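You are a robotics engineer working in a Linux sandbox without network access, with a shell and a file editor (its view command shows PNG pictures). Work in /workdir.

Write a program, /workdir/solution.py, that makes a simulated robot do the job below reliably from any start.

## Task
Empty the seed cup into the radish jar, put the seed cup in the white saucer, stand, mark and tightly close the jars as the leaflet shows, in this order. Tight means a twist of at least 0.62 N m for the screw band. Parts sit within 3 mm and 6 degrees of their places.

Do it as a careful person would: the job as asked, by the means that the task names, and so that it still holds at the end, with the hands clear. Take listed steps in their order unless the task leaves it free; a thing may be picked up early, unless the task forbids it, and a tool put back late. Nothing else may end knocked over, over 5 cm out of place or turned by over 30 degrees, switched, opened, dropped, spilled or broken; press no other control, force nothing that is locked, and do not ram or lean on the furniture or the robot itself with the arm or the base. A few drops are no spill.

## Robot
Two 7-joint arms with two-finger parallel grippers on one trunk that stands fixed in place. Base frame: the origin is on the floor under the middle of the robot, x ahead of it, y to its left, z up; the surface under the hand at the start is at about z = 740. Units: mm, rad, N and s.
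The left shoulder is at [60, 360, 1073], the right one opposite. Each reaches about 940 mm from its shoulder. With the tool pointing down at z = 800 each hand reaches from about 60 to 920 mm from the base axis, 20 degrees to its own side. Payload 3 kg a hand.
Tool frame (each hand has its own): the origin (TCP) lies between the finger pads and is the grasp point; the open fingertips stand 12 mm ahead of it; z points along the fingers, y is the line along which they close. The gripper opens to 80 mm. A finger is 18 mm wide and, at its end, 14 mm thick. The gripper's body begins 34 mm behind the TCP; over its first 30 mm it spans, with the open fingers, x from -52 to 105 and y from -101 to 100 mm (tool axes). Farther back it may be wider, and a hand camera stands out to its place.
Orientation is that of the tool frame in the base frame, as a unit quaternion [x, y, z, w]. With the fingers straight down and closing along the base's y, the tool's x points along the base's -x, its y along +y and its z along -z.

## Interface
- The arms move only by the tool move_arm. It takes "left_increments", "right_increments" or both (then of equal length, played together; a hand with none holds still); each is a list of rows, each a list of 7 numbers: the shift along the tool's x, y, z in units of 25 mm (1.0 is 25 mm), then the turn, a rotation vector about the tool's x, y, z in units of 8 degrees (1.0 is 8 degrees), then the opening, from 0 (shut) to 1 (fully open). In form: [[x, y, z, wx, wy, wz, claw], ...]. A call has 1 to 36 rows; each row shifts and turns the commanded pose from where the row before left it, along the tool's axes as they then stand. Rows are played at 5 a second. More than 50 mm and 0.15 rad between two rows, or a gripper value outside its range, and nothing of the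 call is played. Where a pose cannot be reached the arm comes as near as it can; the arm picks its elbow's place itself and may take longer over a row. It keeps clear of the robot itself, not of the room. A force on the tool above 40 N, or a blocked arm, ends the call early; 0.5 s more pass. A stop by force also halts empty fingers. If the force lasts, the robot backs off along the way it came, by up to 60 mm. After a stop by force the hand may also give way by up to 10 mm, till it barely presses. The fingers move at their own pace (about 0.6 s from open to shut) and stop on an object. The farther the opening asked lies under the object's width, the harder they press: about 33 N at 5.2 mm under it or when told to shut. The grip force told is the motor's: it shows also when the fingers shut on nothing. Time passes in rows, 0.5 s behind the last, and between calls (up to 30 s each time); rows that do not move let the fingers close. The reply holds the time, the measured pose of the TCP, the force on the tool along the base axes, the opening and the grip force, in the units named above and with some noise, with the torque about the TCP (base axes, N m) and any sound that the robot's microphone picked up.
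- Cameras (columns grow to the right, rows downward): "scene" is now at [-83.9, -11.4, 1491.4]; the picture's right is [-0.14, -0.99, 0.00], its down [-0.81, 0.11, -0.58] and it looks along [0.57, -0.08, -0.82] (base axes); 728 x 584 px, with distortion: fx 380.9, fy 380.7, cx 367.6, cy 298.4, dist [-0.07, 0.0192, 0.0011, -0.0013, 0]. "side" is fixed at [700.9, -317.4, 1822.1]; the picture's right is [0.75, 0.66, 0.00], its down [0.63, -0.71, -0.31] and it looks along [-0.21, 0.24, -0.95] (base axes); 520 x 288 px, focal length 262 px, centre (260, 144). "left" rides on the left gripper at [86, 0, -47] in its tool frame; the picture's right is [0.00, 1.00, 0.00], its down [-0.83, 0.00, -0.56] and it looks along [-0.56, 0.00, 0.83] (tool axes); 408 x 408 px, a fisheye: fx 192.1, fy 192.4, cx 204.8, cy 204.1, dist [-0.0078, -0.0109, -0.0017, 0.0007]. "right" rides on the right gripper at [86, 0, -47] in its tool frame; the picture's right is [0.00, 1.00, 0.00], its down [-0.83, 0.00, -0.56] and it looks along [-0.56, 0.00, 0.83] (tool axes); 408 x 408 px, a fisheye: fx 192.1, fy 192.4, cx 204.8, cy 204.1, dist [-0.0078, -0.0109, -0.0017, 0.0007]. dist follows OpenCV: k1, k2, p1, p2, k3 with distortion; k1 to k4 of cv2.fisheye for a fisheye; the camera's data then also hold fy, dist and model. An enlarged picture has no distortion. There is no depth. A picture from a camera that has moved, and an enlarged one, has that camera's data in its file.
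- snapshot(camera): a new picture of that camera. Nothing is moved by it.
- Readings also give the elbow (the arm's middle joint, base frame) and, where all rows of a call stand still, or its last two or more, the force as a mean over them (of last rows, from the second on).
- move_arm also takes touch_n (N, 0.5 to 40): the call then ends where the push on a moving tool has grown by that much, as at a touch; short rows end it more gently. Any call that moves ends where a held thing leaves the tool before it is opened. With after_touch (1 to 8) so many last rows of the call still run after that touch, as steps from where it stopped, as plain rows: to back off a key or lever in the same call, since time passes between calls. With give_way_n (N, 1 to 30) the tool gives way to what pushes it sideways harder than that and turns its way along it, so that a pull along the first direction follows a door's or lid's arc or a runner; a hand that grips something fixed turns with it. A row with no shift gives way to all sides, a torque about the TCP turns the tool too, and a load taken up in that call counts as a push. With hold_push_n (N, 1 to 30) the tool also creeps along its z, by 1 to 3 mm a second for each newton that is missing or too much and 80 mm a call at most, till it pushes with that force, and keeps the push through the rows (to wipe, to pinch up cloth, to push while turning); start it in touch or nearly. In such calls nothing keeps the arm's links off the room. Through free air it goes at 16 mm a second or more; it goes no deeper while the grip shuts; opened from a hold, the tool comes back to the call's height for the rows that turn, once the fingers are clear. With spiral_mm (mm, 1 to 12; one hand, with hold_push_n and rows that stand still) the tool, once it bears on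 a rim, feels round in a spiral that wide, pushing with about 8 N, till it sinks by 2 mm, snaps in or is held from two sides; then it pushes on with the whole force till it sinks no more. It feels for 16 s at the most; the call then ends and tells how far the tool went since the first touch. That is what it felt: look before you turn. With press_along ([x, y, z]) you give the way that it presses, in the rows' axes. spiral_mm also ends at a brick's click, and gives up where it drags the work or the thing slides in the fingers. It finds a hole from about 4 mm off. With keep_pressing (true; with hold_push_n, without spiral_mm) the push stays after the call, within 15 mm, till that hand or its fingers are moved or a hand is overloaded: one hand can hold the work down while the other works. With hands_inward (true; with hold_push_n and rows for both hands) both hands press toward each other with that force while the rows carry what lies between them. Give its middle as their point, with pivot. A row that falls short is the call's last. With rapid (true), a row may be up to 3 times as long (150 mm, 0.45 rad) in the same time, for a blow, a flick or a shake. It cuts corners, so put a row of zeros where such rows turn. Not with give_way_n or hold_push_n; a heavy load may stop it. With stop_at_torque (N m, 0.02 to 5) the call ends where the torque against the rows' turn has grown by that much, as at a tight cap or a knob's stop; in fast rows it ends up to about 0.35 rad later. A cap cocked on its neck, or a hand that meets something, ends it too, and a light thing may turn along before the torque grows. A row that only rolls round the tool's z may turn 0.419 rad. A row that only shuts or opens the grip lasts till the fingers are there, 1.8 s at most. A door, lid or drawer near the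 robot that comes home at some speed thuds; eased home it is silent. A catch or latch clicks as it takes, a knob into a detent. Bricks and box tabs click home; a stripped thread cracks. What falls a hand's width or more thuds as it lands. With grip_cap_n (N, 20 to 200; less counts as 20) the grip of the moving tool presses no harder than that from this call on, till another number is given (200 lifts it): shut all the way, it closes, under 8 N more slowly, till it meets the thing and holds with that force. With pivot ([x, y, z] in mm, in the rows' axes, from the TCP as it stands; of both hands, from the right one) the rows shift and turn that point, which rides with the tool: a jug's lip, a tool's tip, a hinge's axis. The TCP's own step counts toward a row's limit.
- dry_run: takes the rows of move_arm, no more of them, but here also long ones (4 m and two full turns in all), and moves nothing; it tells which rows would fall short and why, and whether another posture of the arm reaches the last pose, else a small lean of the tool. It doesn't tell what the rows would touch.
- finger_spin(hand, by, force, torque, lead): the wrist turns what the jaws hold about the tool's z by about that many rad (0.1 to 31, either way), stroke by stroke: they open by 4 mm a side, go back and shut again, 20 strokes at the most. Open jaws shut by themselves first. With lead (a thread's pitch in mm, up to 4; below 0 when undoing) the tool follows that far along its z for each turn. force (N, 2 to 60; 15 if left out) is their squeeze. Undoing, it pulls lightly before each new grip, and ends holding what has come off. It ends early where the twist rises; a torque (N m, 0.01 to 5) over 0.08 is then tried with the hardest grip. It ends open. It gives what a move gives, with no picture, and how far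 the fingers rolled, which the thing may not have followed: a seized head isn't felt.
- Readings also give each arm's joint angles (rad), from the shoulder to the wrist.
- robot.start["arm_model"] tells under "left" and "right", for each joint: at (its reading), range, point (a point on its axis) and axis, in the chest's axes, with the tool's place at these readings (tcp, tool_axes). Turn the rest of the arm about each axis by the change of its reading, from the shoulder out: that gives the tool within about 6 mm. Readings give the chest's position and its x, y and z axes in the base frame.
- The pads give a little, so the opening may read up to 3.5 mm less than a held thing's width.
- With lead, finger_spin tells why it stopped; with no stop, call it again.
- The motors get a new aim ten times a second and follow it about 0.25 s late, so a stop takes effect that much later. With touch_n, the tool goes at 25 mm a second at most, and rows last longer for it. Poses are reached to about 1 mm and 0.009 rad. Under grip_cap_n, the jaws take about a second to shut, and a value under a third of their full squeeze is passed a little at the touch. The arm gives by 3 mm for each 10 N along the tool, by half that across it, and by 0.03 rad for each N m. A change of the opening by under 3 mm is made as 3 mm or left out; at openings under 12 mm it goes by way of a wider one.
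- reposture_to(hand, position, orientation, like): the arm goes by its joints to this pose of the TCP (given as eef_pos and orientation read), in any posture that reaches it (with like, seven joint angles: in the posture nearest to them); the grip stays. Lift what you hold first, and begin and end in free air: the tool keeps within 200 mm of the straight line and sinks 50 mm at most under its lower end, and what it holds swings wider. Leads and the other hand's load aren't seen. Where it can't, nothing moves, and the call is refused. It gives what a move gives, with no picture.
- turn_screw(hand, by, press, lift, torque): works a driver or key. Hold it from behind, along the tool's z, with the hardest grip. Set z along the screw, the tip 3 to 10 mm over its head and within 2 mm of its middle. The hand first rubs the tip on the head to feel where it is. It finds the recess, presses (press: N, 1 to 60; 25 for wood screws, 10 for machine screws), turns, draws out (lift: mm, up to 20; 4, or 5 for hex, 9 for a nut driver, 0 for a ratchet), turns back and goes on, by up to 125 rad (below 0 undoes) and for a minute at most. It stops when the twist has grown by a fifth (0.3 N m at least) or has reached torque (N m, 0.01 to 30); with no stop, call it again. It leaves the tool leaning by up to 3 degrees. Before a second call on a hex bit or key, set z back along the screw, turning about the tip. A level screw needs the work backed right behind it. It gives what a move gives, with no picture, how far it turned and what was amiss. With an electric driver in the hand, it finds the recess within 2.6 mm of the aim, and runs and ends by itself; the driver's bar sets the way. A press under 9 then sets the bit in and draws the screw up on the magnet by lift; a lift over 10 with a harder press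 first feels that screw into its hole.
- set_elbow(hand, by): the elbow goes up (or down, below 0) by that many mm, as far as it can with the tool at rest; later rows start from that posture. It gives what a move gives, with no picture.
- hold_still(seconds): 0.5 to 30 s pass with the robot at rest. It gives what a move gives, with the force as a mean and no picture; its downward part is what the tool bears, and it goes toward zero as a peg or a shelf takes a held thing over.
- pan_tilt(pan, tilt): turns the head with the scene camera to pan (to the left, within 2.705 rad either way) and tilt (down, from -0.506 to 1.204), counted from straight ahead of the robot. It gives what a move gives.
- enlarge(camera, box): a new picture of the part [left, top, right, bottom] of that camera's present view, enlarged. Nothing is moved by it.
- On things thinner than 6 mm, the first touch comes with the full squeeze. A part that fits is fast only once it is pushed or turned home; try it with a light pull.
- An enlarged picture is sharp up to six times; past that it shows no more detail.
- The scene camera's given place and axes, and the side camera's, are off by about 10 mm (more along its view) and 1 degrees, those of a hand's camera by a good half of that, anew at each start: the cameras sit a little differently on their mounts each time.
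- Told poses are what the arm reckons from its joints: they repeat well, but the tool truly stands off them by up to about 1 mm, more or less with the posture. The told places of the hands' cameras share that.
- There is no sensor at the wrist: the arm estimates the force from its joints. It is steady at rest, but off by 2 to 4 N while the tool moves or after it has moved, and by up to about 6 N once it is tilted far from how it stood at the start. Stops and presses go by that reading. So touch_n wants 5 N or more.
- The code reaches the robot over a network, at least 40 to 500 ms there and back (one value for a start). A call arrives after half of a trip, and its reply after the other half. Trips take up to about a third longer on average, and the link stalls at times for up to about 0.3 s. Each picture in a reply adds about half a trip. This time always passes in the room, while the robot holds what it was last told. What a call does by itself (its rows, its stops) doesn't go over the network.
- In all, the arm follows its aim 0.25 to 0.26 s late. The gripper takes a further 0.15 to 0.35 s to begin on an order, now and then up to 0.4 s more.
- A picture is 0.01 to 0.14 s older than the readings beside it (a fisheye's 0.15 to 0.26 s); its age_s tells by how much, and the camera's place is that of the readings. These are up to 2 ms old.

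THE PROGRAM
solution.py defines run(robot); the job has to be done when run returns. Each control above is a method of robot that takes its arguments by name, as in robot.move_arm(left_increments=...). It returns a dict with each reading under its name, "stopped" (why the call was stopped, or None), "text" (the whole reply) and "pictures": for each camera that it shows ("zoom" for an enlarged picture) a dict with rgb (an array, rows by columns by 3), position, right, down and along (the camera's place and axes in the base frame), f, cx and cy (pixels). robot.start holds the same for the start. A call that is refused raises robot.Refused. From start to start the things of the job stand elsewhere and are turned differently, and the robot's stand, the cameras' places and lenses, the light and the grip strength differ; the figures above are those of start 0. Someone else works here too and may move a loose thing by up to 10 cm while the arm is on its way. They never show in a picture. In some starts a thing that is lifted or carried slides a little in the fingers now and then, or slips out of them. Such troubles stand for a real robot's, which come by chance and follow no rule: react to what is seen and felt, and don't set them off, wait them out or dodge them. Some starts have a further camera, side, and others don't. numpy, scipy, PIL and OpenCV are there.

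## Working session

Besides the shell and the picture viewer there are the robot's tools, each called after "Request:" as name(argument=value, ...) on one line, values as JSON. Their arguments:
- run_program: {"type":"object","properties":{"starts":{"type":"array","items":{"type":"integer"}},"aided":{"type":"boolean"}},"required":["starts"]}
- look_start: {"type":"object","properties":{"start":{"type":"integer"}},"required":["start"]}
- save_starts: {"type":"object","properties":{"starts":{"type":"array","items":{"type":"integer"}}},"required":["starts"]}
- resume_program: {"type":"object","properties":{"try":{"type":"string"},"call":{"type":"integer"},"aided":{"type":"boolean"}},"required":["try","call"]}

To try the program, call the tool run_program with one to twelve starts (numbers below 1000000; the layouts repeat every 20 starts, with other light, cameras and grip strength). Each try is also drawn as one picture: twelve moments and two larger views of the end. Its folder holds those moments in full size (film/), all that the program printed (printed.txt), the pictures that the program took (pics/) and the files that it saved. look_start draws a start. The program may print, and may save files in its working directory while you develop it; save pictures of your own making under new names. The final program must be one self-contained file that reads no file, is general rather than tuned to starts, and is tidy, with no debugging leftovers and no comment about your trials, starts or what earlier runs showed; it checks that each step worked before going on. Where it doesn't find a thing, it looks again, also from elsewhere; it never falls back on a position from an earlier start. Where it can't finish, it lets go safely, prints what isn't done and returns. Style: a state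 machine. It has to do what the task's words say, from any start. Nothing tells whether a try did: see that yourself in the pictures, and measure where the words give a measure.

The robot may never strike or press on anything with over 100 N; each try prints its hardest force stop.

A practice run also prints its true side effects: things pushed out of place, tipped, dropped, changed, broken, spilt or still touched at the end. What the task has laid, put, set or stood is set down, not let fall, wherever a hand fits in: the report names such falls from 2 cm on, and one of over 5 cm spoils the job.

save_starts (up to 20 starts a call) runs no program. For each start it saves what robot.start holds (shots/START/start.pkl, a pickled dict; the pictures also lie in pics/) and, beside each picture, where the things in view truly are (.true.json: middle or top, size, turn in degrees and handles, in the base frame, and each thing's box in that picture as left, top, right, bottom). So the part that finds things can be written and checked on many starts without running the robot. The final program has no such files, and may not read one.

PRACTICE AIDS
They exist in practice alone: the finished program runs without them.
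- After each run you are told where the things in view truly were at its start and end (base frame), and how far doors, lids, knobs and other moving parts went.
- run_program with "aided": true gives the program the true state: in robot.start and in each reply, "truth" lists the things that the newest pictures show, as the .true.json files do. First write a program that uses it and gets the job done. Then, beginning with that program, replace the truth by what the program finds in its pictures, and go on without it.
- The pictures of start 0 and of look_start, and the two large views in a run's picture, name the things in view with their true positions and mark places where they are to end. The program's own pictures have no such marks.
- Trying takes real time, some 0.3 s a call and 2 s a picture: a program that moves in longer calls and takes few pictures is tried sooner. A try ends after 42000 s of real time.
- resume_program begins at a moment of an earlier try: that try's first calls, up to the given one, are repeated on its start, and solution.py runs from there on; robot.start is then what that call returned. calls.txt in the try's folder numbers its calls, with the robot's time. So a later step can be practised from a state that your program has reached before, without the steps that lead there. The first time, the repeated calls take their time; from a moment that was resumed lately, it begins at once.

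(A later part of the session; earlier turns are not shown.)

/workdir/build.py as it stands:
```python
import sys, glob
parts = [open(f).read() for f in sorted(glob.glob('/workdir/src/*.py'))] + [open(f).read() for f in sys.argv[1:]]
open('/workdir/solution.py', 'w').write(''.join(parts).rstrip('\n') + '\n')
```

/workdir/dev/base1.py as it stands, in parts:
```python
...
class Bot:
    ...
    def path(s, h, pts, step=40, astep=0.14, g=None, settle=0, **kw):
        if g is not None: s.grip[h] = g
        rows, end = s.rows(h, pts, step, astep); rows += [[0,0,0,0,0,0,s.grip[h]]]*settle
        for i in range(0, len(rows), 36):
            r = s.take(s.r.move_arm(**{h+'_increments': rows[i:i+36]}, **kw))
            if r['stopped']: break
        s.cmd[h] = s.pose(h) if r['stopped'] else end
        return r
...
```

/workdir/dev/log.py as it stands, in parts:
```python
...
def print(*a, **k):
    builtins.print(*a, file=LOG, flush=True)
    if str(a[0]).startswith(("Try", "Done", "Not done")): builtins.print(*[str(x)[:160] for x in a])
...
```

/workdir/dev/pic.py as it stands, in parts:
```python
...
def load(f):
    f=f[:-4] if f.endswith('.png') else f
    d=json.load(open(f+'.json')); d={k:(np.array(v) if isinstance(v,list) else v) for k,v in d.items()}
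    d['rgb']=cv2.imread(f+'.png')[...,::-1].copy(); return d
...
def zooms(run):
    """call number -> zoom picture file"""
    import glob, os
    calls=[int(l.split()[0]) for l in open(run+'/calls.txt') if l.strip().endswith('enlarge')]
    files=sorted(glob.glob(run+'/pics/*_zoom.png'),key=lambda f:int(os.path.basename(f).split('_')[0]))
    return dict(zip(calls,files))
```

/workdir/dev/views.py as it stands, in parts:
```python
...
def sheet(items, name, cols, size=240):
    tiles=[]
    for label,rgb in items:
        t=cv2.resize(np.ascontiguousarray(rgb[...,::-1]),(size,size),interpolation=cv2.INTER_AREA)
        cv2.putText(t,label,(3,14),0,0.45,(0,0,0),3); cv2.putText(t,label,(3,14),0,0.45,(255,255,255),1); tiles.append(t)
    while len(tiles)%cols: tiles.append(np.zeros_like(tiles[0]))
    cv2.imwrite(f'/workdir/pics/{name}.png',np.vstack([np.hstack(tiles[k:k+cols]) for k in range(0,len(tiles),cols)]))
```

```bash
cd /workdir && cat src/30_things.py src/50_plan.py src/60_scene.py
```

```text
# ---------------------------------------------------------------- the things of the job

SEEDS = ("radish", "mung", "lentil")  # from left to right, seen from the stand's slots
BOARD_FLOOR, BOARD_RIM = TABLE + 6, TABLE + 10
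STAND_TOP, WELL_FLOOR, RACK_TOP = TABLE + 34, TABLE + 12, TABLE + 28
HEIGHT = {"jar": 105, "closed jar": 114, "cup": 34, "saucer": 15, "screen": 13, "band": 20, "marker": 48, "stand": 34,
          "lying jar": 58, "lying closed jar": 58, "lying marker": 4, "lying band": 56}
RADIUS = {"jar": 29, "closed jar": 29, "cup": 20, "saucer": 46.5, "screen": 24.5, "band": 28}
WELL_DEPTH = STAND_TOP - WELL_FLOOR
LABEL_TOP, LABEL_MIDDLE, PLATE_MIDDLE = 76.5, 67.0, 35.0  # over a jar's foot, and over a marker's
LOOK = 195.0  # height of a hand's camera over what it measures
WELL_RADIUS, WELL_PITCH = 30.25, 86
STAND_HALF = np.array([56.0, 132.0])
BOARD_HALF = np.array([155.0, 135.0])


class Thing:
    """Something on the table. Its own x axis (at the angle turn) points away from its front."""

    def __init__(self, kind, xy=(0, 0), turn=0.0, seed=None):
        self.kind, self.seed = kind, seed
        self.xy, self.turn, self.foot = np.array(xy, float), turn, TABLE
        self.tilt = 0  # of a lying band: how far its top is tipped toward its own x axis
        self.tips_to = 0.0  # where the top pointed when it was last laid down
        self.seen = None  # where the head's camera has seen it, till a hand's camera measures it
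        self.measured, self.placed = False, False
        self.returned = False  # whether it has been put back after trouble
        self.absent = []  # places at which it was looked for in vain

    def __str__(self):
        return f"{self.seed} {self.kind}" if self.seed else self.kind

    @property
    def top(self):
        return self.foot + HEIGHT[self.kind]

    def rests_at(self, xy, foot):
        self.xy, self.foot, self.seen, self.measured = np.array(xy), foot, None, True

    def spot(self, back, left):
        """The place of a point given in the thing's own axes."""
        return self.xy + back * heading(self.turn) + left * heading(self.turn + 90)

    def own(self, xy):
        """Places in the thing's own axes."""
        return (xy - self.xy) @ heading(np.array([self.turn, self.turn + 90])).T

    def well(self, seed):
        return self.spot(14, WELL_PITCH * (1 - SEEDS.index(seed)))

    def wells(self):
        return np.array([self.well(seed) for seed in SEEDS])

    def slot(self, seed):
        return self.spot(-42, WELL_PITCH * (1 - SEEDS.index(seed)))

    def blocks(self):
        """Upright blocks (x, y, turn, half depth, half width, rounding, top) that enclose it."""
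        def block(back, left, depth, width, top):
            return (*self.spot(back, left), self.turn, depth, width, 0, top)

        if self.kind in RADIUS:
            return [(*self.xy, 0, 0, 0, RADIUS[self.kind], self.top)]
        if self.kind == "marker":
            return [block(0, 0, 2, 22, self.top)]
        if self.kind == "stand":
            return [block(0, 0, *STAND_HALF, STAND_TOP)]
        if self.kind == "leaflet":
            return [block(95, 0, 95 - 16 * k, 212, TABLE + 53 * (k + 1)) for k in range(5)]
        depth, width = BOARD_HALF
        rims = [block(s * (depth - 2), 0, 2, width, BOARD_RIM) for s in (1, -1)]
        rims += [block(0, s * (width - 2), depth, 2, BOARD_RIM) for s in (1, -1)]
        rack = [block(100, 0, 11, 110, RACK_TOP)] if self.kind == "band board" else []
        return [block(0, 0, depth, width, BOARD_FLOOR)] + rims + rack


def ring(radius, start=0, end=360):
    """Points and normals along an arc."""
    normals = heading(np.linspace(start, end, int(radius * (end - start) / 60) + 4, endpoint=False))
    return radius * normals, normals


def line(start, end):
    """Points and normals along a line."""
    start, end = np.array(start, float), np.array(end, float)
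    points = np.linspace(start, end, int(np.linalg.norm(end - start)) + 2)
    return points, np.tile(heading(bearing(end - start) - 90), (len(points), 1))


def box(depth, width):
    """Points and normals round a rectangle with these half sides."""
    corners = [(depth, -width), (depth, width), (-depth, width), (-depth, -width)]
    return joined(line(corners[k - 1], corners[k]) for k in range(4))


def hoop(along, radius):
    """Points and normals of a circle round a lying jar, as seen from over its label."""
    across, up = radius * heading(np.linspace(20, 160, 40)).T
    points = np.stack(np.broadcast_arrays(along, across), -1) * (LOOK / (LOOK - up))[:, None]
    return points, np.tile([1.0, 0.0], (len(points), 1))


def band_middle(tilt):
    """Height of a tipped band's middle over its foot."""
    return float(abs(heading(tilt)) @ [HEIGHT["band"] / 2, RADIUS["band"]])


def tipped_band(tilt):
    """Points and normals of a band whose top is tipped toward the x axis, as seen from over its middle."""
    def arc(radius, height, start=0, end=360):
        forward, across = radius * heading(np.linspace(start, end, (end - start) // 3)).T
        along, up = np.outer(heading(-tilt), forward) + height * heading(90 - tilt)[:, None]
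        points = np.stack([along, across], -1) * (LOOK / (LOOK - up))[:, None]
        return points, heading(bearing(np.gradient(points, axis=0).T) - 90)

    upper, hole = (10, 19.65) if tilt < 90 else (-10, 26.5)
    if tilt % 180 == 0:
        return joined([arc(28, upper), arc(19.65, 10)])
    face = [arc(28, upper, 90, 270)] if tilt == 90 else [arc(28, upper), arc(hole, upper)]
    reach = 10 * heading(tilt)[1]
    ribs = [(arc(28, height, 126, 234)[0], np.tile([0.0, 1.0], (36, 1))) for height in (-6, -2, 2, 6) if abs(tilt - 90) < 20]
    return joined([*face, arc(28, -upper, 90, 270), sides(-reach, reach, 28), *ribs])


def sides(start, end, half):
    """Points and normals along two lines on either side of the x axis."""
    return joined(line((start, s * half), (end, s * half)) for s in (1, -1))


def joined(outlines):
    return tuple(np.vstack(part) for part in zip(*outlines))


def laid(outline, xy=(0, 0), turn=0.0, scale=1.0):
    axes = heading(np.array([turn, turn + 90]))
    return scale * outline[0] @ axes + xy, outline[1] @ axes


def in_a_row(outline, back):
    """An outline repeated at the stand's three stations."""
    return joined(laid(outline, (back, WELL_PITCH * k)) for k in (1, 0, -1))


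SLOT_VIEW = box(2.5, 8.5)
MARKER_VIEW = joined([box(2, 22.2)] + 6 * [sides(-1.3, 1.3, 22.2)])
# Lying things are placed by the middle of the label or the plate, and their x axis points to their top.
BODY_VIEW = joined([hoop(-9.3, 29.2), hoop(9.3, 29.2), hoop(-66, 28), sides(-63, 16, 29.2)])
LYING_VIEW = {"lying jar": joined([BODY_VIEW, sides(27, 37, 25), hoop(38, 25)]),
              "lying closed jar": joined([BODY_VIEW, sides(28, 46, 28), hoop(27, 28), hoop(47, 28)]),
              "lying marker": joined([box(13, 22), sides(-33, -14, 8), sides(-33, -14, 8)])}
TIPPED_VIEW = {tilt: tipped_band(tilt) for tilt in range(0, 181, 15)}
STAND_VIEW = joined([in_a_row(ring(WELL_RADIUS), 14), in_a_row(SLOT_VIEW, -42), box(*STAND_HALF)])


# ---------------------------------------------------------------- ways that touch nothing

CARRY = 905.0  # height of the TCP at which the fingers clear everything but the leaflet
SURROUNDINGS = [(700, y, 0, 400, 200, 0, TABLE + 60) for y in (-780, 780)] + [(700, 0, 0, 900, 900, 0, TABLE)]


def lattice(xs, ys, zs):
    return np.stack(np.meshgrid(xs, ys, zs), -1).reshape(-1, 3)


FOREARM_SHAPE = np.array([60 * way / np.linalg.norm(way) for way in lattice([-1, 0, 1], [-1, 0, 1], [-1, 0]) if way.any()])


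def hand_shape(opening):
    """Points on the hand, in the tool frame."""
    across = np.linspace(-102, 102, 15)
    parts = [lattice([0], across, [-34]), lattice([-52, -40], [-25, 0, 25], [-44, -63, -82]),
             lattice([68, 87, 106], [-14, 0, 14], [-32, -50, -68]), lattice([45, 70], [0], [-90])]
    parts += [lattice([-x, x], across, [z]) for x, z in ((19, -34), (23, -58), (28, -84), (32, -110))]
    parts += [lifted(radius * heading(np.arange(0, 360, 30)), z)
              for radius, z in ((45, -110), (45, -165), (52, -205), (52, -250))]
    parts += [lifted(90 * heading(np.arange(-96, 97, 24)), z) for z in (-120, -165)]
    for side in (1, -1):
        parts.append(lattice([-9, 0, 9], side * (opening / 2 + np.array([0, 7, 14])), [12, 0]))
        parts.append(lattice([-11, 11], side * (opening / 2 + np.array([10, 27])), [-16, -28]))
    return np.vstack(parts)


def room(points, blocks):
    """Distance of points from the blocks. Heights are known better and count threefold."""
    least = np.full(points.shape[:-1], np.inf, np.float32)
    x, y, z = np.moveaxis(points.astype(np.float32), -1, 0)
    for bx, by, turn, depth, width, rounding, top in blocks:
        near = 3 * (z - top) < 60
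        (c, s), dx, dy = heading(turn), x[near] - bx, y[near] - by
        aside = np.hypot(np.maximum(abs(c * dx + s * dy) - depth, 0), np.maximum(abs(c * dy - s * dx) - width, 0))
        least[near] = np.minimum(least[near], np.maximum(aside - rounding, 3 * (z[near] - top)))
    return np.minimum(least, 60)


def hand_room(poses, shape, blocks):
    points = np.einsum("...ij,pj->...pi", tool_axes(poses[..., 3], poses[..., 4]), shape)
    return room(points + poses[..., None, :3], blocks).min(-1)


def carry_height(hang):
    """The TCP's height at which a load that hangs so far under it clears the things too."""
    return CARRY + max(hang - 12, 0)


def routes(start, *goals, height=CARRY):
    """Ways from a pose up, across and down to the first goals, and on through the others."""
    goals = np.broadcast_arrays(*(np.atleast_2d(goal) for goal in goals))
    starts = np.broadcast_to(start, goals[0].shape)
    over = [at_height(end, np.maximum(end[:, 2], height)) for end in (starts, goals[0])]
    return np.stack([starts, *over, *goals], 1)


def rank_ways(arm, joints, ways, costs, shape, blocks, margin=5.0, reserve=0.1):
    """The ways that the arm can follow without touching anything, with their last joints, best first."""
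    costs = costs + np.abs(np.diff(ways[..., 3:], axis=1)).sum((1, 2)) / 150
    stretch = arm.stretch(ways).max(1)
    clear = hand_room(ways[:, 3:], shape, blocks).min(1)
    costs = costs + np.maximum(stretch - 670, 0) / 15 + np.maximum(24 - clear, 0) / 5
    order = [k for k in np.argsort(costs) if stretch[k] < 708 and clear[k] > margin]
    for start in range(0, len(order), 16):
        batch = np.array(order[start:start + 16])
        poses = subdivide(ways[batch], 25, 8)
        track, forearm, miss = arm.follow(joints, poses)
        spare = np.minimum(track - arm.limits[:, 0], arm.limits[:, 1] - track).min((1, 2))
        jump = np.abs(np.diff(track, axis=1)).max((1, 2))
        away = np.linalg.norm(poses[..., :3] - ways[batch, :1, :3], axis=2) > 60
        clear = np.where(away, hand_room(poses, shape, blocks), 60).min(1)
        good = (spare > reserve) & (jump < 0.6) & (miss.max(1) < 3) & (clear > margin)
        good &= room(forearm[..., None, :] + FOREARM_SHAPE, blocks).min((1, 2, 3)) > 10
        total = costs[batch] + 5 * np.maximum(0.4 - spare, 0) + 6 * np.maximum(jump - 0.2, 0)
        for k in np.argsort(total):
            if good[k]:
                yield ways[batch[k]], track[k, -1]


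# ---------------------------------------------------------------- what stands where

TOP_VIEW = {"jar": joined(map(ring, (24.9, 24.9, 20.9))), "label": ring(29.2), "cup": joined(map(ring, (20, 18.3))),
            "saucer": ring(46.6), "screen": ring(24.5), "band": joined(map(ring, (28, 19.65))),
            "well": ring(WELL_RADIUS), "marker": MARKER_VIEW, "slot": SLOT_VIEW, **LYING_VIEW}
TOP_VIEW["closed jar"], TOP_VIEW["upturned band"] = TOP_VIEW["band"], joined(map(ring, (28, 17.9)))
LEAST_SCORE = {"jar": 0.9, "closed jar": 0.9, "cup": 1.1, "saucer": 1.3, "screen": 1.5, "band": 1.5, "marker": 1.3,
               "jar board": 1.0, "band board": 1.0, "leaflet": 0.7, "stand": 1.4}
HEAD_ERROR = 25.0  # how far from its true place the head's camera may show a thing


class Scene:
    """Keeps track of the things, by the head's camera and by the hands' cameras."""

    def __init__(self, robot):
        self.robot = robot
        self.head, self.pairs, self.known = None, [], []
        self.boards = [Thing("jar board"), Thing("band board")]
        self.leaflet, self.stand, self.saucer, self.cup = map(Thing, ("leaflet", "stand", "saucer", "cup"))
        self.jars, self.markers = ({seed: Thing(kind, seed=seed) for seed in SEEDS} for kind in ("jar", "marker"))
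        self.screens, self.bands = ({seed: Thing(kind) for seed in SEEDS} for kind in ("screen", "band"))
        self.fixtures = [*self.boards, self.leaflet]
        self.parts = [thing for group in (self.jars, self.markers, self.screens, self.bands) for thing in group.values()]

    def loose(self):
        """The things that are not at their last places yet."""
        return [thing for thing in (self.stand, self.saucer, self.cup, *self.parts) if not thing.placed]

    def on_stand(self):
        """The stand and the things that are in it."""
        return [self.stand, *(thing for thing in self.parts if thing.foot == WELL_FLOOR)]

    def pile(self, xy):
        """The small things that stand at a place, one on the other."""
        return [thing for thing in self.known if thing.kind in (*RADIUS, "marker") and np.linalg.norm(thing.xy - xy) < 12]

    def blocks(self, *without):
        return SURROUNDINGS + [block for thing in self.known if thing not in without for block in thing.blocks()]

    def ground(self, xy, thing):
        """The heights on which a thing would stand at these places."""
        on_board = np.any([(abs(board.own(xy)) < BOARD_HALF).all(-1) for board in self.boards], axis=0)
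        on_stand = (abs(self.stand.own(xy)) < STAND_HALF).all(-1)
        hole = self.stand.slot if thing.kind == "marker" else self.stand.well
        in_hole = np.any([np.linalg.norm(xy - hole(seed), axis=-1) < 20 for seed in SEEDS], axis=0)
        in_hole &= thing.kind not in LYING_VIEW
        return np.select([in_hole, on_stand, on_board], [WELL_FLOOR, STAND_TOP, BOARD_FLOOR], TABLE)[()]

    def close(self, seed):
        """A jar with its screen and its band counts as one thing from now on."""
        jar = self.jars[seed]
        jar.kind, jar.xy = "closed jar", self.bands[seed].xy
        self.known = [thing for thing in self.known if thing not in (self.screens[seed], self.bands[seed])]

    def free(self, points, *without):
        """How far places lie from all that stands up from the table and the boards, and from the table's edge."""
        edge = min(board.xy[0] for board in self.boards) - BOARD_HALF[0] - 12
        blocks = [block for block in self.blocks(*without) if block[-1] > BOARD_FLOOR]
        return np.minimum(room(lifted(points, TABLE), blocks), points[..., 0] - edge)

    def free_places(self, thing, side):
        """Level places for a thing on one half of the table, the near and open ones first."""
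        spots = lattice(np.arange(460, 790, 20.0), side * np.arange(-40, 461, 20.0), [0])[:, :2]
        spots = spots[self.free(spots, thing) > RADIUS.get(thing.kind, 36) + 20]
        tall = [other.xy for other in (self.cup, *self.jars.values(), *self.markers.values()) if other is not thing]
        openness = 2 * np.minimum(np.linalg.norm(spots[:, None] - tall, axis=2).min(1), 170)
        return spots[np.argsort(np.linalg.norm(spots - thing.xy, axis=1) - openness - np.minimum(side * spots[:, 1], 200))]

    def head_views(self):
        if self.head is None:
            self.robot.pan_tilt(pan=0.0, tilt=0.8)
            self.head = self.robot.snapshot(camera="scene")["pictures"]["scene"]
        whole, views = View(self.head), []
        for side in (1, -1):
            corners = np.array([(x, side * y, z) for y in (-40, 570) for x, z in ((390, TABLE), (990, TABLE), (880, 870))])
            pixels = whole.project(corners)
            frame = np.clip([pixels.min(0), pixels.max(0)], 0, self.head["rgb"].shape[1::-1])
            reply = self.robot.enlarge(camera="scene", box=[int(v) for v in frame.ravel()])
            views.append(View(reply["pictures"]["zoom"]))
        return views

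    def bias(self, xy):
        """The head camera's error at a place, and how unsure that is, from what the hands have measured.

        Only the most measurements that agree count, as a thing may have been moved in between.
        """
        def kernel(a, b):
            return HEAD_ERROR ** 2 + 0.02 ** 2 * (a - [650, 0]) @ (b - [650, 0]).T

        xy = np.atleast_2d(xy)
        if not self.pairs:
            return np.zeros(2), HEAD_ERROR
        seen, true = np.array(self.pairs).transpose(1, 0, 2)
        agree = cdist(true - seen, true - seen) < 9 + 0.055 * cdist(seen, seen)
        sound = agree[np.argmax(agree.sum(1) - np.linalg.norm(true - seen, axis=1) / 1000)]
        seen, true = seen[sound], true[sound]
        weights = np.linalg.solve(kernel(seen, seen) + 2.5 ** 2 * np.eye(len(seen)), kernel(seen, xy))[:, 0]
        return weights @ (true - seen), float(np.sqrt(kernel(xy, xy)[0, 0] - weights @ kernel(seen, xy)[:, 0]))

    def doubt(self, thing):
        """How unsure a thing's place is."""
        if thing.seen is not None:
            return self.bias(thing.seen)[1]
        return 0.0 if thing.measured else 6.0

    def note(self, thing, seen, turn, by_head):
        """Takes over a surveyed place, unless a hand's camera has told it better."""
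        xy = seen + self.bias(seen)[0] if by_head else seen
        if thing not in self.known:
            self.known.append(thing)
        elif thing.measured and np.linalg.norm(xy - thing.xy) < 12 and abs(wrap(turn - thing.turn)) < 5:
            return
        thing.xy, thing.turn, thing.seen, thing.measured = xy, turn, seen if by_head else None, False

    def correct(self, thing, xy):
        """Takes over a measured place, and learns the head camera's error from it."""
        if thing.seen is not None:
            self.pairs.append((thing.seen, xy))
        thing.xy, thing.seen, thing.measured, thing.absent = xy, None, True, []
        for other in self.known:
            if other.seen is not None:
                other.xy = other.seen + self.bias(other.seen)[0]

    def before_leaflet(self, places):
        """Which places lie in the working area, and not where the leaflet's drawings show."""
        back, aside = np.moveaxis(self.leaflet.own(places), -1, 0)
        return ((back < 0) | (abs(aside) > 260)) & (abs(places[..., 1]) < 570)

    def patches(self, views, fallen, by_head):
        """The places at which the views show a patch in the colour of a fallen thing."""
        chart = Survey(views)
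        places = chart.xy + by_head * self.bias((650, 0))[0]
        scores = chart.patches(fallen.seed, BOARD_FLOOR + 0.7 * HEIGHT[fallen.kind]) * self.before_leaflet(places)
        for _ in range(4):
            score, xy = chart.peak(scores)
            if score > 0.5:
                yield xy + by_head * self.bias(xy)[0]
            scores = scores * ~chart.near(xy, 50)

    def search(self, chart, places, thing, others):
        """The score, place and turn of the best match for a thing, away from the others."""
        if thing in self.boards:
            return chart.board(1 if thing.kind == "jar board" else -1)
        if thing is self.leaflet:
            return chart.leaflet()
        if thing is self.stand:
            return chart.stand()
        if thing.kind == "marker":
            on_rack = (abs(self.boards[1].own(places) - [100, 0]) < [25, 110]).all(-1)
            return *chart.peak(chart.scores("marker", BOARD_FLOOR, thing.seed) * on_rack), self.boards[1].turn
        allowed = self.before_leaflet(places)
        if thing.kind in ("jar", "cup", "saucer"):
            allowed &= places[..., 1] > -150
        for other in others:
            allowed &= np.linalg.norm(places - other.xy, axis=-1) > 38
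        for xy in thing.absent:
            allowed &= np.linalg.norm(places - xy, axis=-1) > 20
        feet = self.ground(places, thing)
        scores = sum(chart.scores(thing.kind, foot, thing.seed) * (feet == foot) for foot in np.unique(feet))
        likely = 0.3 * thing.measured * (np.linalg.norm(places - thing.xy, axis=-1) < 14)
        return *chart.peak((scores + likely) * allowed), 0.0

    def survey(self, views, things, by_head):
        """Looks for these things in the views, and gives those that it has not found."""
        chart, missing = Survey(views), list(things)
        places = chart.xy + by_head * self.bias((650, 0))[0]
        for thing in things:
            others = [other for other in self.known if other.kind in RADIUS and other not in missing
                      and (thing, other) != (self.cup, self.saucer)]
            score, xy, turn = self.search(chart, places, thing, others)
            if score > LEAST_SCORE[thing.kind]:
                self.note(thing, xy, float(turn), by_head)
                missing.remove(thing)
                if thing.kind in (*RADIUS, "marker"):
                    thing.foot = self.ground(thing.xy, thing)
        return missing
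```

View /workdir/runs/071_start330/film.png

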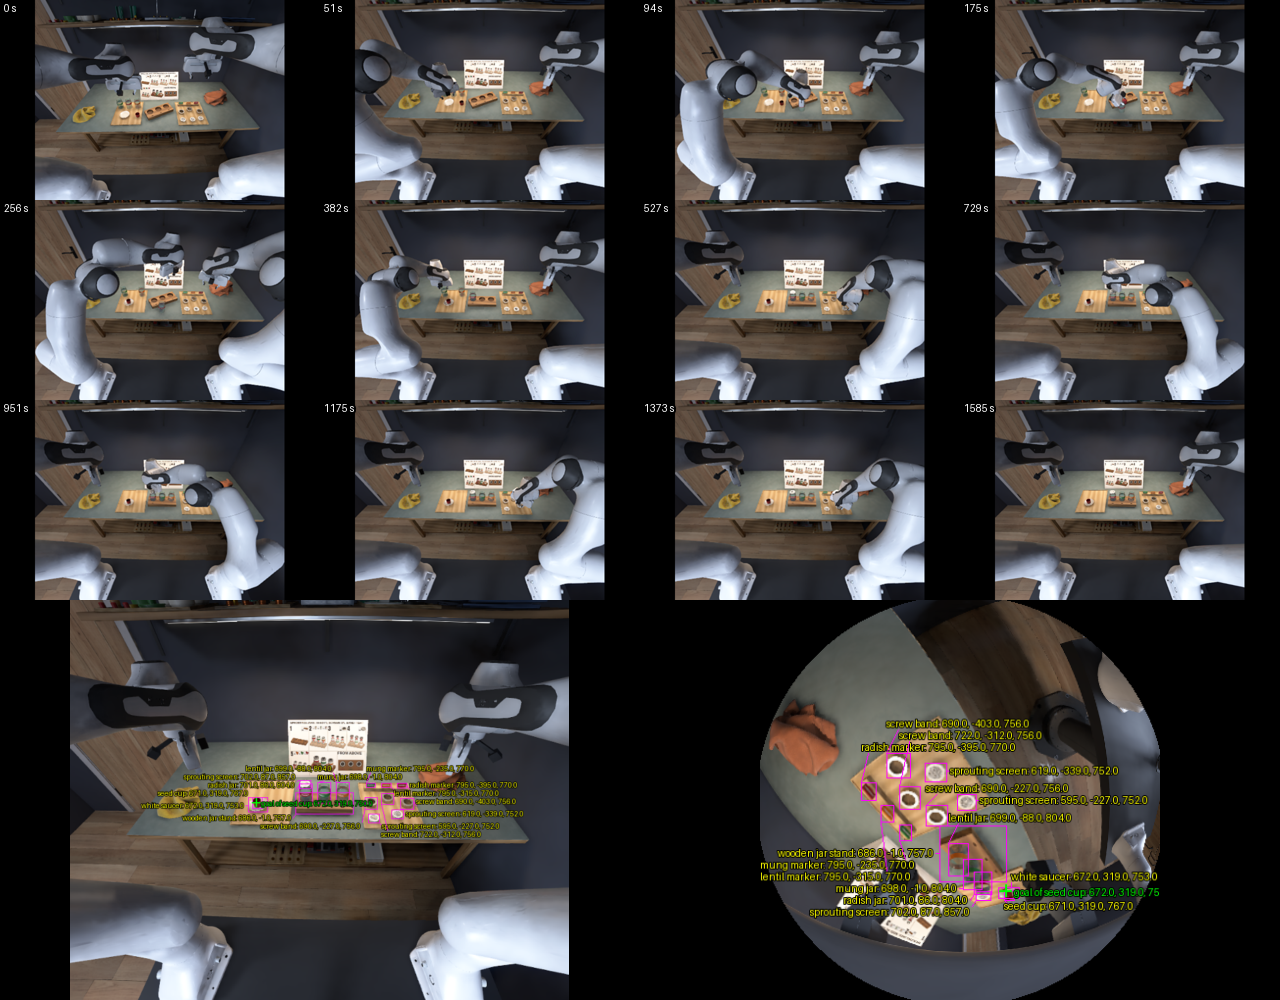

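```bash
cd /workdir && ls runs/071_start330 && grep -n -i "left the tool\|stopped" runs/071_start330/calls.txt | head -20; sed -n 1,5p runs/071_start330/calls.txt | cut -c1-300; ls runs/071_start330/pics | wc -l; cat dev/pic.py dev/views.py
```

```text
calls.txt
film
film.png
pics
printed.txt
solution.py
1 2.7 s move_arm
2 3.8 s reposture_to
3 6.5 s move_arm
4 7.8 s reposture_to
5 9.0 s pan_tilt
186
import json, numpy as np, cv2
np.set_printoptions(precision=2, suppress=True, linewidth=200)
def load(f):
    f=f[:-4] if f.endswith('.png') else f
    d=json.load(open(f+'.json')); d={k:(np.array(v) if isinstance(v,list) else v) for k,v in d.items()}
    d['rgb']=cv2.imread(f+'.png')[...,::-1].copy(); return d
def ray(p,u,v):
    return p['along']+p['right']*(u-p['cx'])/p['f']+p['down']*(v-p['cy'])/p['f']
def onz(p,u,v,z):
    r=ray(p,u,v); return p['position']+r*(z-p['position'][2])/r[2]
def proj(p,X):
    d=np.asarray(X,float)-p['position']; z=d@p['along']
    return np.stack([p['cx']+p['f']*(d@p['right'])/z,p['cy']+p['f']*(d@p['down'])/z],-1)
def zooms(run):
    """call number -> zoom picture file"""
    import glob, os
    calls=[int(l.split()[0]) for l in open(run+'/calls.txt') if l.strip().endswith('enlarge')]
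    files=sorted(glob.glob(run+'/pics/*_zoom.png'),key=lambda f:int(os.path.basename(f).split('_')[0]))
    return dict(zip(calls,files))
import pickle, glob, numpy as np, cv2
def views(run):
    out=[]
    with open(f'/workdir/runs/{run}/views.pkl','rb') as f:
        while True:
            try: out.append(pickle.load(f))
            except EOFError: return out
def sheet(items, name, cols, size=240):
    tiles=[]
    for label,rgb in items:
        t=cv2.resize(np.ascontiguousarray(rgb[...,::-1]),(size,size),interpolation=cv2.INTER_AREA)
        cv2.putText(t,label,(3,14),0,0.45,(0,0,0),3); cv2.putText(t,label,(3,14),0,0.45,(255,255,255),1); tiles.append(t)
    while len(tiles)%cols: tiles.append(np.zeros_like(tiles[0]))
    cv2.imwrite(f'/workdir/pics/{name}.png',np.vstack([np.hstack(tiles[k:k+cols]) for k in range(0,len(tiles),cols)]))
```

```bash
cd /workdir && cat dev/log.py dev/res.py dev/e13.py; cat dev/ff.sh; cat dev/fake.py
```

```text
# ================= dev only
import builtins, pickle
LOG = open("log.txt", "w")
def print(*a, **k):
    builtins.print(*a, file=LOG, flush=True)
    if str(a[0]).startswith(("Try", "Done", "Not done")): builtins.print(*[str(x)[:160] for x in a])
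np.set_printoptions(precision=1, suppress=True, linewidth=200)
NAMES = {"jar": "jar", "cup": "seed cup", "saucer": "saucer", "screen": "screen", "band": "screw band", "marker": "marker", "stand": "stand", "well": None, "slot": None, "label": "jar", "closed jar": "screw band", "lying jar": "jar", "lying closed jar": "jar", "lying marker": "marker", "upturned band": "screw band", "lying band": "screw band"}
PEEK = True


class Spy:
    def __init__(self, robot):
        self._r, self.truth, self.t, self.n = robot, robot.start.get("truth") or [], 0, 0
        self.start, self.Refused, self.pic = robot.start, robot.Refused, None

    def __getattr__(self, name):
        def call(**kw):
            reply = getattr(self._r, name)(**kw)
            self.n += 1
            self.t = reply.get("t", self.t)
            if reply.get("pictures"):
                self.truth, self.pic = reply.get("truth") or [], reply["pictures"].get("zoom")
            for l in reply["text"].split("\n"):
                if "sound" in l.lower() or "heard" in l.lower(): print(f"   [{self.n}] {l[:150]}")
            if reply.get("stopped") and "as was asked" not in str(reply["stopped"]): print(f"   [{self.n}] stopped: {reply['stopped'][:200]}")
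            return reply
        return call

    def true(self, kind, xy):
        c = [t for t in self.truth if NAMES[kind] and t["name"].endswith(NAMES[kind])]
        if not c: return None
        t = min(c, key=lambda t: np.linalg.norm(np.array((t.get("centre") or t["top"])[:2]) - xy))
        return np.array(t.get("centre") or t["top"], float), t.get("tilt"), t.get("yaw"), t.get("foot_top_z")


class LogJob(Job):
    def say(self, *a): print(f"[{self.robot.n} {self.robot.t:.0f}s]", *a, flush=True)

    def keep(self, tag, hand, **more):
        with open("views.pkl", "ab") as f:
            pickle.dump(dict(tag=tag, n=self.robot.n, pic=self.robot.pic, at=hand.at, axes=hand.axes, mount=hand.mount, goal=hand.goal, hang=hand.hang, origin=hand.origin, truth=self.robot.truth, **more), f)

    def peek(self, hand, what):
        if not PEEK or "truth" not in self.robot.start or hand.held.kind == "stand": return
        hand.look_at(hand.at[:2], hand.at[2] - (15 if hand.held.kind == "marker" else 0), 42)
        t = self.robot.true(hand.held.kind, hand.at[:2])
        self.keep(what, hand, kind=hand.held.kind, true=t)
        if t:
            d = t[0] - hand.at; own = heading(np.array([hand.goal[3], hand.goal[3] + 90])) @ d[:2]
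            self.say("  ", what, hand.held, "yaw", round(hand.goal[3]), "own", own, "dz", round(d[2], 1), "tilt", t[1], "gap", hand.gap, "grip", hand.reply[hand.name + "_finger_force"])

    def sight(self, hand, kind, xy, z, turn=None, within=8.0):
        out = super().sight(hand, kind, xy, z, turn, within)
        t = self.robot.true(kind, out[1])
        cam = hand.at + hand.axes @ hand.lens_at
        self.say("  sight", kind, f"h {cam[2] - z:.0f} aside {np.linalg.norm(cam[:2] - xy):.0f} score {out[0]:.2f}", out[1], "moved", out[1] - xy, "dz", round(out[3] - z, 1), "err", None if t is None else out[1] - t[0][:2], "tilt", t and t[1])
        self.keep("sight", hand, kind=kind, xy=xy, z=z, turn=turn, within=within, true=t)
        return out

    def calibrate(self, hand):
        super().calibrate(hand); self.say("  mount", hand.mount.round(2).tolist())

    def take(self, hand, thing, way):
        super().take(hand, thing, way); self.peek(hand, "took")

    def lower(self, hand, way, slack=SLIDE, play=None):
        self.peek(hand, "over"); move = hand.move
        def spy(*a, **k):
            r = move(*a, **k)
            if k.get("touch_n"): self.say("   landed", hand.at - way[-1, :3], "" if r else "no stop")
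            return r
        hand.move = spy
        try: super().lower(hand, way, slack, play)
        finally: del hand.move

    def seed_left(self, hand):
        r = super().seed_left(hand); self.say("  seed left", r); self.keep("seed", hand); return r

    def stroke(self, hand, band):
        f = band.foot; r = Job.stroke(hand, band); self.say("  stroke", round(f, 1), round(band.foot, 1), r); return r

    def twist(self):
        top, hold, roll, seq, gaps = self.right, self.left, self.right.roll, [], []
        def spy(*a, **k):
            r = roll(*a, **k); seq.append((top.moment[2], -top.reply["left_moment"][2])); gaps.append(top.gap); return r
        top.roll = spy
        try: r = super().twist()
        finally: del top.roll
        self.say("  twist", round(r, 2), "grip", top.reply["right_finger_force"], top.reply["left_finger_force"], " ".join(f"{10 * a:.0f}/{10 * b:.0f}" for a, b in seq), "gap", min(gaps), hold.gap, "F", top.reply[top.name + "_contact_force"])
        self.peek(top, "twisted")
        return r

    def overlook(self, hand):
        self.say("  overlook", hand.name); return super().overlook(hand)


def run(robot):
    job = LogJob(Spy(robot))
    def logged(name, f):
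        def g(): job.say(name); f()
        return g
    job.states = [s._replace(action=logged(s.name, s.action)) for s in job.states]
    job.run()
    job.say("end")


# ================= dev only: resumed experiments
import pickle, builtins
np.set_printoptions(precision=2, suppress=True, linewidth=200)
class Resumed:
    def __init__(self, robot, layout):
        self._r, self.Refused = robot, robot.Refused
        base = pickle.load(open(f'/workdir/shots/{layout}/start.pkl', 'rb'))
        now = dict(robot.hold_still(seconds=0.5))
        pics = {h: robot.snapshot(camera=h)["pictures"][h] for h in ("left", "right")}
        self.start = {**base, **now, "pictures": pics, "arm_model": base["arm_model"]}
    def __getattr__(self, name): return getattr(self._r, name)
def truth(robot, hand, kind):
    r = robot.snapshot(camera=hand.name)
    c = [t for t in r.get("truth", []) if t["name"].endswith(kind)]
    if not c: return None
    t = min(c, key=lambda t: np.linalg.norm(np.array((t.get("centre") or t["top"])[:2]) - hand.at[:2]))
    return {k: v for k, v in t.items() if k not in ("size", "name", "box")}

def restore(robot, layout, calibrate=("right",), cls=None):
    """a Job whose belief is taken from the truth (aided resume)"""
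    robot = Spy(Resumed(robot._r, layout)) if hasattr(robot, "_r") else Resumed(robot, layout); job = (cls or Job)(robot); sc = job.scene
    for h in job.hands:
        h.goal[3] = bearing(h.at[:2] - h.arm.points[1, :2]) - 60 * h.side; h.sync()
        j7 = h.joints[6]; best = None
        for k in (-360, 0, 360):
            g = h.goal + [0, 0, 0, k, 0]; e = np.abs(h.arm.follow(ELBOW_UP, subdivide(np.array([[h.home, g]]), 25, 8))[0][0, -1] - h.joints).max()
            if best is None or e < best[0]: best = (e, g)
        h.goal = best[1]
    job.park_both(); views = sc.head_views(); sc.survey(views, sc.fixtures + [sc.stand], True)
    T = robot.snapshot(camera="scene")["truth"]
    def get(name): return [t for t in T if t["name"] == name and "centre" in t]
    def put(thing, t, placed):
        thing.rests_at(t["centre"][:2], t["foot_top_z"][0]); thing.placed = placed
        if thing not in sc.known: sc.known.append(thing)
    t = get("wooden jar stand")[0]; put(sc.stand, t, True); sc.stand.turn = wrap(t["yaw"] + 90); sc.stand.foot = TABLE
    t = get("seed cup")[0]; put(sc.cup, t, True); sc.saucer.rests_at(t["centre"][:2], sc.cup.foot - 4); sc.saucer.placed = True; sc.known.append(sc.saucer)
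    for seed in SEEDS:
        t = get(seed + " jar")[0]; put(sc.jars[seed], t, np.linalg.norm(t["centre"][:2] - sc.stand.well(seed)) < 8)
        t = get(seed + " marker")[0]; put(sc.markers[seed], t, np.linalg.norm(t["centre"][:2] - sc.stand.slot(seed)) < 8); sc.markers[seed].turn = sc.stand.turn if sc.markers[seed].placed else sc.boards[1].turn
    for name, group in (("sprouting screen", sc.screens), ("screw band", sc.bands)):
        left = get(name); todo = []
        for seed in SEEDS:
            t = [t for t in left if np.linalg.norm(t["centre"][:2] - sc.jars[seed].xy) < 6]
            if t: put(group[seed], t[0], True); left.remove(t[0])
            else: todo.append(seed)
        for seed, t in zip(todo, left): put(group[seed], t, False)
    for seed in SEEDS:
        if sc.bands[seed].placed: sc.close(seed)
    for name in calibrate: job.calibrate(getattr(job, name))
    return job

def run(robot):
    job = restore(Spy(robot), LAYOUT, calibrate=(), cls=LogJob); sc = job.scene
    import re
    for h, m in zip(job.hands, re.findall(r"mount (\[.*\])", open(f"/workdir/runs/{FROM}/log.txt").read())): h.mount = np.array(eval(m))
    job.robot.truth = []; TWEAK(job)
    job.states = [s._replace(action=(lambda s: lambda: (job.say(s.name), s.action()))(s)) for s in job.states if not s.name.startswith(SKIP) or s.thing]
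    job.passed = {s for s in job.states if s.thing and s.thing.placed}
    job.states.insert(0, State("begin", lambda: None))
    job.run()
SKIP = ("find", "set up", "empty", "bring", "check the seed")
LAYOUT = 0
def TWEAK(job): pass
cd /workdir; python3 build.py
(OMP_NUM_THREADS=1 python3 dev/fake.py "range(0,20,2)" $1 > /tmp/a.txt 2>&1 & OMP_NUM_THREADS=1 python3 dev/fake.py "range(1,20,2)" $1 > /tmp/b.txt 2>&1; wait; cat /tmp/a.txt /tmp/b.txt | cut -c1-360)
"""Kinematic stand-in: checks planning only. usage: fake.py layouts [jitter seed]"""
import sys, pickle, time, io, contextlib; sys.path.insert(0,'/workdir')
import solution as S
from solution import *
LAY = pickle.load(open('/workdir/dev/lay.pkl','rb'))
class Fake:
    class Refused(Exception): pass
    def __init__(s, n):
        s.start = pickle.load(open(f'/workdir/shots/{n}/start.pkl','rb')); s.t = 0; s.calls = 0; s.spare = 9; s.tw = 0
        s.arm = {h: Arm(s.start, h) for h in ('left','right')}; s.q = {h: np.array(s.start[h+'_joint angles']) for h in s.arm}
        s.cmd = {h: (np.array(s.start[h+'_eef_pos']), Rotation.from_quat(s.start[h+'_orientation']).as_matrix()) for h in s.arm}; s.gap = dict(left=80., right=80.); s.width = {}
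    def reply(s):
        r = dict(stopped=None, text=''); s.calls += 1
        for h in s.arm:
            p, R = s.cmd[h]; r.update({h+'_eef_pos': p, h+'_orientation': Rotation.from_matrix(R).as_quat(), h+'_joint angles': s.q[h], h+'_contact_force': [0,0,0], h+'_moment': [0,0,s.tw*(1 if h=='right' else -1)], h+'_finger_gap': s.gap[h]})
        return r
    def move_arm(s, left_increments=None, right_increments=None, **kw):
        for h, rows in (('left', left_increments), ('right', right_increments)):
            if not rows: continue
            assert len(rows) <= 36; p, R = s.cmd[h]; P = []
            for r in rows:
                r = np.array(r); a = np.linalg.norm(r[3:6])*np.radians(8)
                assert np.linalg.norm(r[:3])*25 <= 50 and (a <= 0.15 or (a <= 0.419 and not r[[0,1,2,3,4]].any())), r
                p = p + R @ r[:3]*25; R = R @ Rotation.from_rotvec(r[3:6]*8, degrees=True).as_matrix()
                P.append([*p, bearing(R[:,1])-90, np.degrees(np.arctan2(-R[2,0], -R[2,2]))])
                if s.gap['left'] == 56.5: s.tw += r[5]*0.15
            tr, _, miss = s.arm[h].follow(s.q[h], np.array([P])); s.q[h] = tr[0,-1]; s.cmd[h] = (p, R); s.t += len(rows)*0.2+0.7
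            sp = np.minimum(tr-s.arm[h].limits[:,0], s.arm[h].limits[:,1]-tr)
            if sp.min() < 0.08 or miss.max() > 12: print('   LIMIT', s.state, h, np.round(P[-1]), sp.min((0,1)).round(2), miss.max().round())
            s.gap[h] = rows[-1][6]*80 if rows[-1][6] else (56.5 if P[-1][4] > 88 else s.width[h])

        return s.reply()
    def reposture_to(s, hand, position, orientation, like):
        s.cmd[hand] = (np.array(position), Rotation.from_quat(orientation).as_matrix()); R = s.cmd[hand][1]
        s.q[hand] = s.arm[hand].follow(np.array(like), np.array([[[*position, bearing(R[:,1])-90, 0]]*5]))[0][0,-1]; s.t += 2; return s.reply()
    def hold_still(s, seconds): s.t += seconds; return s.reply()
def jitter(L, seed):
    import copy; L = copy.deepcopy(L); rng = np.random.default_rng(seed)
    items = [(L,'cup',20), (L,'saucer',47)] + [(L['jars'],k,29) for k in SEEDS] + [(L['screens'],k,25) for k in range(3)] + [(L['bands'],k,28) for k in range(3)]
    for d, k, r in [items[i] for i in rng.permutation(len(items))[:6]]:
        for _ in range(50):
            xy = np.array(d[k]) + rng.uniform(30,100)*heading(rng.uniform(0,360)); st = Thing('stand', *L['stand']); ok = room(lifted(xy[None], 741), st.blocks() + Thing('leaflet', *L['leaflet']).blocks()[:1] + Thing('band board', *L['band board']).blocks()[-1:]).min() > r+12
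            ok &= all(np.linalg.norm(xy-e[j]) > r+q+12 for e, j, q in items if (e is not d or j != k)) and xy[0] > L['band board'][0][0]-165
            for b in ('jar board', 'band board'):
                o = (abs(Thing(b, *L[b]).own(xy)) - BOARD_HALF).max(); ok &= abs(o) > r-2
            if ok: d[k] = xy; break
    return L
class FakeJob(Job):
    def look_round(s):
        s.park_both(); sc, L = s.scene, s.L
        if sc.known: return
        for t in sc.fixtures + [sc.stand]: t.xy, t.turn = np.array(L[t.kind][0], float), L[t.kind][1]; sc.known.append(t)
        for t, xy in [(sc.saucer, L['saucer']), (sc.cup, L['cup'])] + [x for k, n in enumerate(SEEDS) for x in ((sc.jars[n], L['jars'][n]), (sc.markers[n], L['markers'][n]), (sc.screens[n], L['screens'][k]), (sc.bands[n], L['bands'][k]))]:
            t.xy = np.array(xy, float); t.foot = sc.ground(t.xy, t); t.turn = L['band board'][1] if t.kind == 'marker' else 0.; sc.known.append(t)
    def calibrate(s, hand): pass
    def sight(s, hand, kind, xy, z, turn=None, within=8.): return 1, xy, turn, z
    def seed_left(s, hand): return 0
    def locate_stand(s):
        st = s.scene.stand; s.hover(s.hand_near(st), st.xy, STAND_TOP+150); st.measured = True; s.notes.append(f'@{st.xy.round().tolist()}{st.turn:.0f}')
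        for k, m in s.scene.markers.items():
            if m.placed: m.xy, m.turn = st.slot(k), st.turn
    def lower(s, hand, way, slack=0, play=None): hand.go(way[-1])
    def take(s, hand, thing, way):
        s.robot.width[hand.name] = GRIP[thing.kind][1]; s.notes.append(('left ' if hand is s.left and thing.kind=='closed jar' else '') + f'{thing}:{way[-1,3]:.0f}' + (f'/{way[-1,4]:.0f}' if way[-1,4] else '')); super().take(hand, thing, way)
def trial(n, seed=None):
    r = Fake(n); j = FakeJob(r); j.L = LAY[n] if seed is None else jitter(LAY[n], seed*100+n); j.notes = []; t0 = time.time()
    def wrapped(name, f):
        def g(): r.state = name; f()
        return g
    j.states = [s._replace(action=wrapped(s.name, s.action)) for s in j.states]
    out = io.StringIO()
    with contextlib.redirect_stdout(out): j.run()
    lines = [l[:200] for l in dict.fromkeys(out.getvalue().split('\n')) if l.startswith(('Try', 'Done', '   LIMIT'))]; lines = lines[:2] + lines[2:][-1:]
    st = j.scene.stand; print(n, f'{r.t:.0f}s {r.calls} calls cpu {time.time()-t0:.0f}', 'stand', j.L['stand'], '->', st.xy.round(), round(st.turn), list(dict.fromkeys(x for x in j.notes if x[0]=='@' or '/' in x and 'marker' not in x and 'cup' not in x or x.startswith('left')))[1:], *lines, flush=True)
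if __name__ == '__main__':
    for n in eval(sys.argv[1]): trial(n, int(sys.argv[2]) if len(sys.argv) > 2 else None)
def diag(arm, joints, ways, costs, shape, blocks, margin=5):
    poses = subdivide(ways, 25, 8); track, links, miss = arm.follow(joints, poses)
    sp = np.minimum(track - arm.limits[:, 0], arm.limits[:, 1] - track).min(1); f = lambda v: ' '.join(f'{x:4.0f}' for x in v)
    forearm = links[..., None, :] + FOREARM_SHAPE
    for k, v in dict(yaw=ways[:,-1,3], stretch=arm.stretch(ways).max(1), clear=hand_room(poses[:,5:], shape, blocks).min(1), spare=100*sp.min(1), which=sp.argmin(1)+1, miss=miss.max(1), jump=100*np.abs(np.diff(track, axis=1)).max((1, 2)), arm=room(forearm, blocks).min((1,2,3))).items(): print(f'{k:8}', f(v))
    print(); return iter([])
def setup(n, seed=None):
    r = Fake(n); j = FakeJob(r); j.L = LAY[n] if seed is None else jitter(LAY[n], seed*100+n); j.notes = []; r.state = ''; j.look_round(); return j
```

```bash
cd /workdir && python3 - <<'EOF'
import sys; sys.path.insert(0,'dev')
from pic import *
from views import sheet
z=zooms('runs/071_start330')
calls={int(l.split()[0]):l.split()[1] for l in open('runs/071_start330/calls.txt')}
items=[]
for n,f in z.items():
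    if float(calls[n])>470:
        p=load(f); items.append((f"{n} {calls[n]}s {p['position'].round().astype(int).tolist()}",p['rgb']))
print(len(items))
sheet(items[:35],'a',7,220)
EOF
```

```text
40
```

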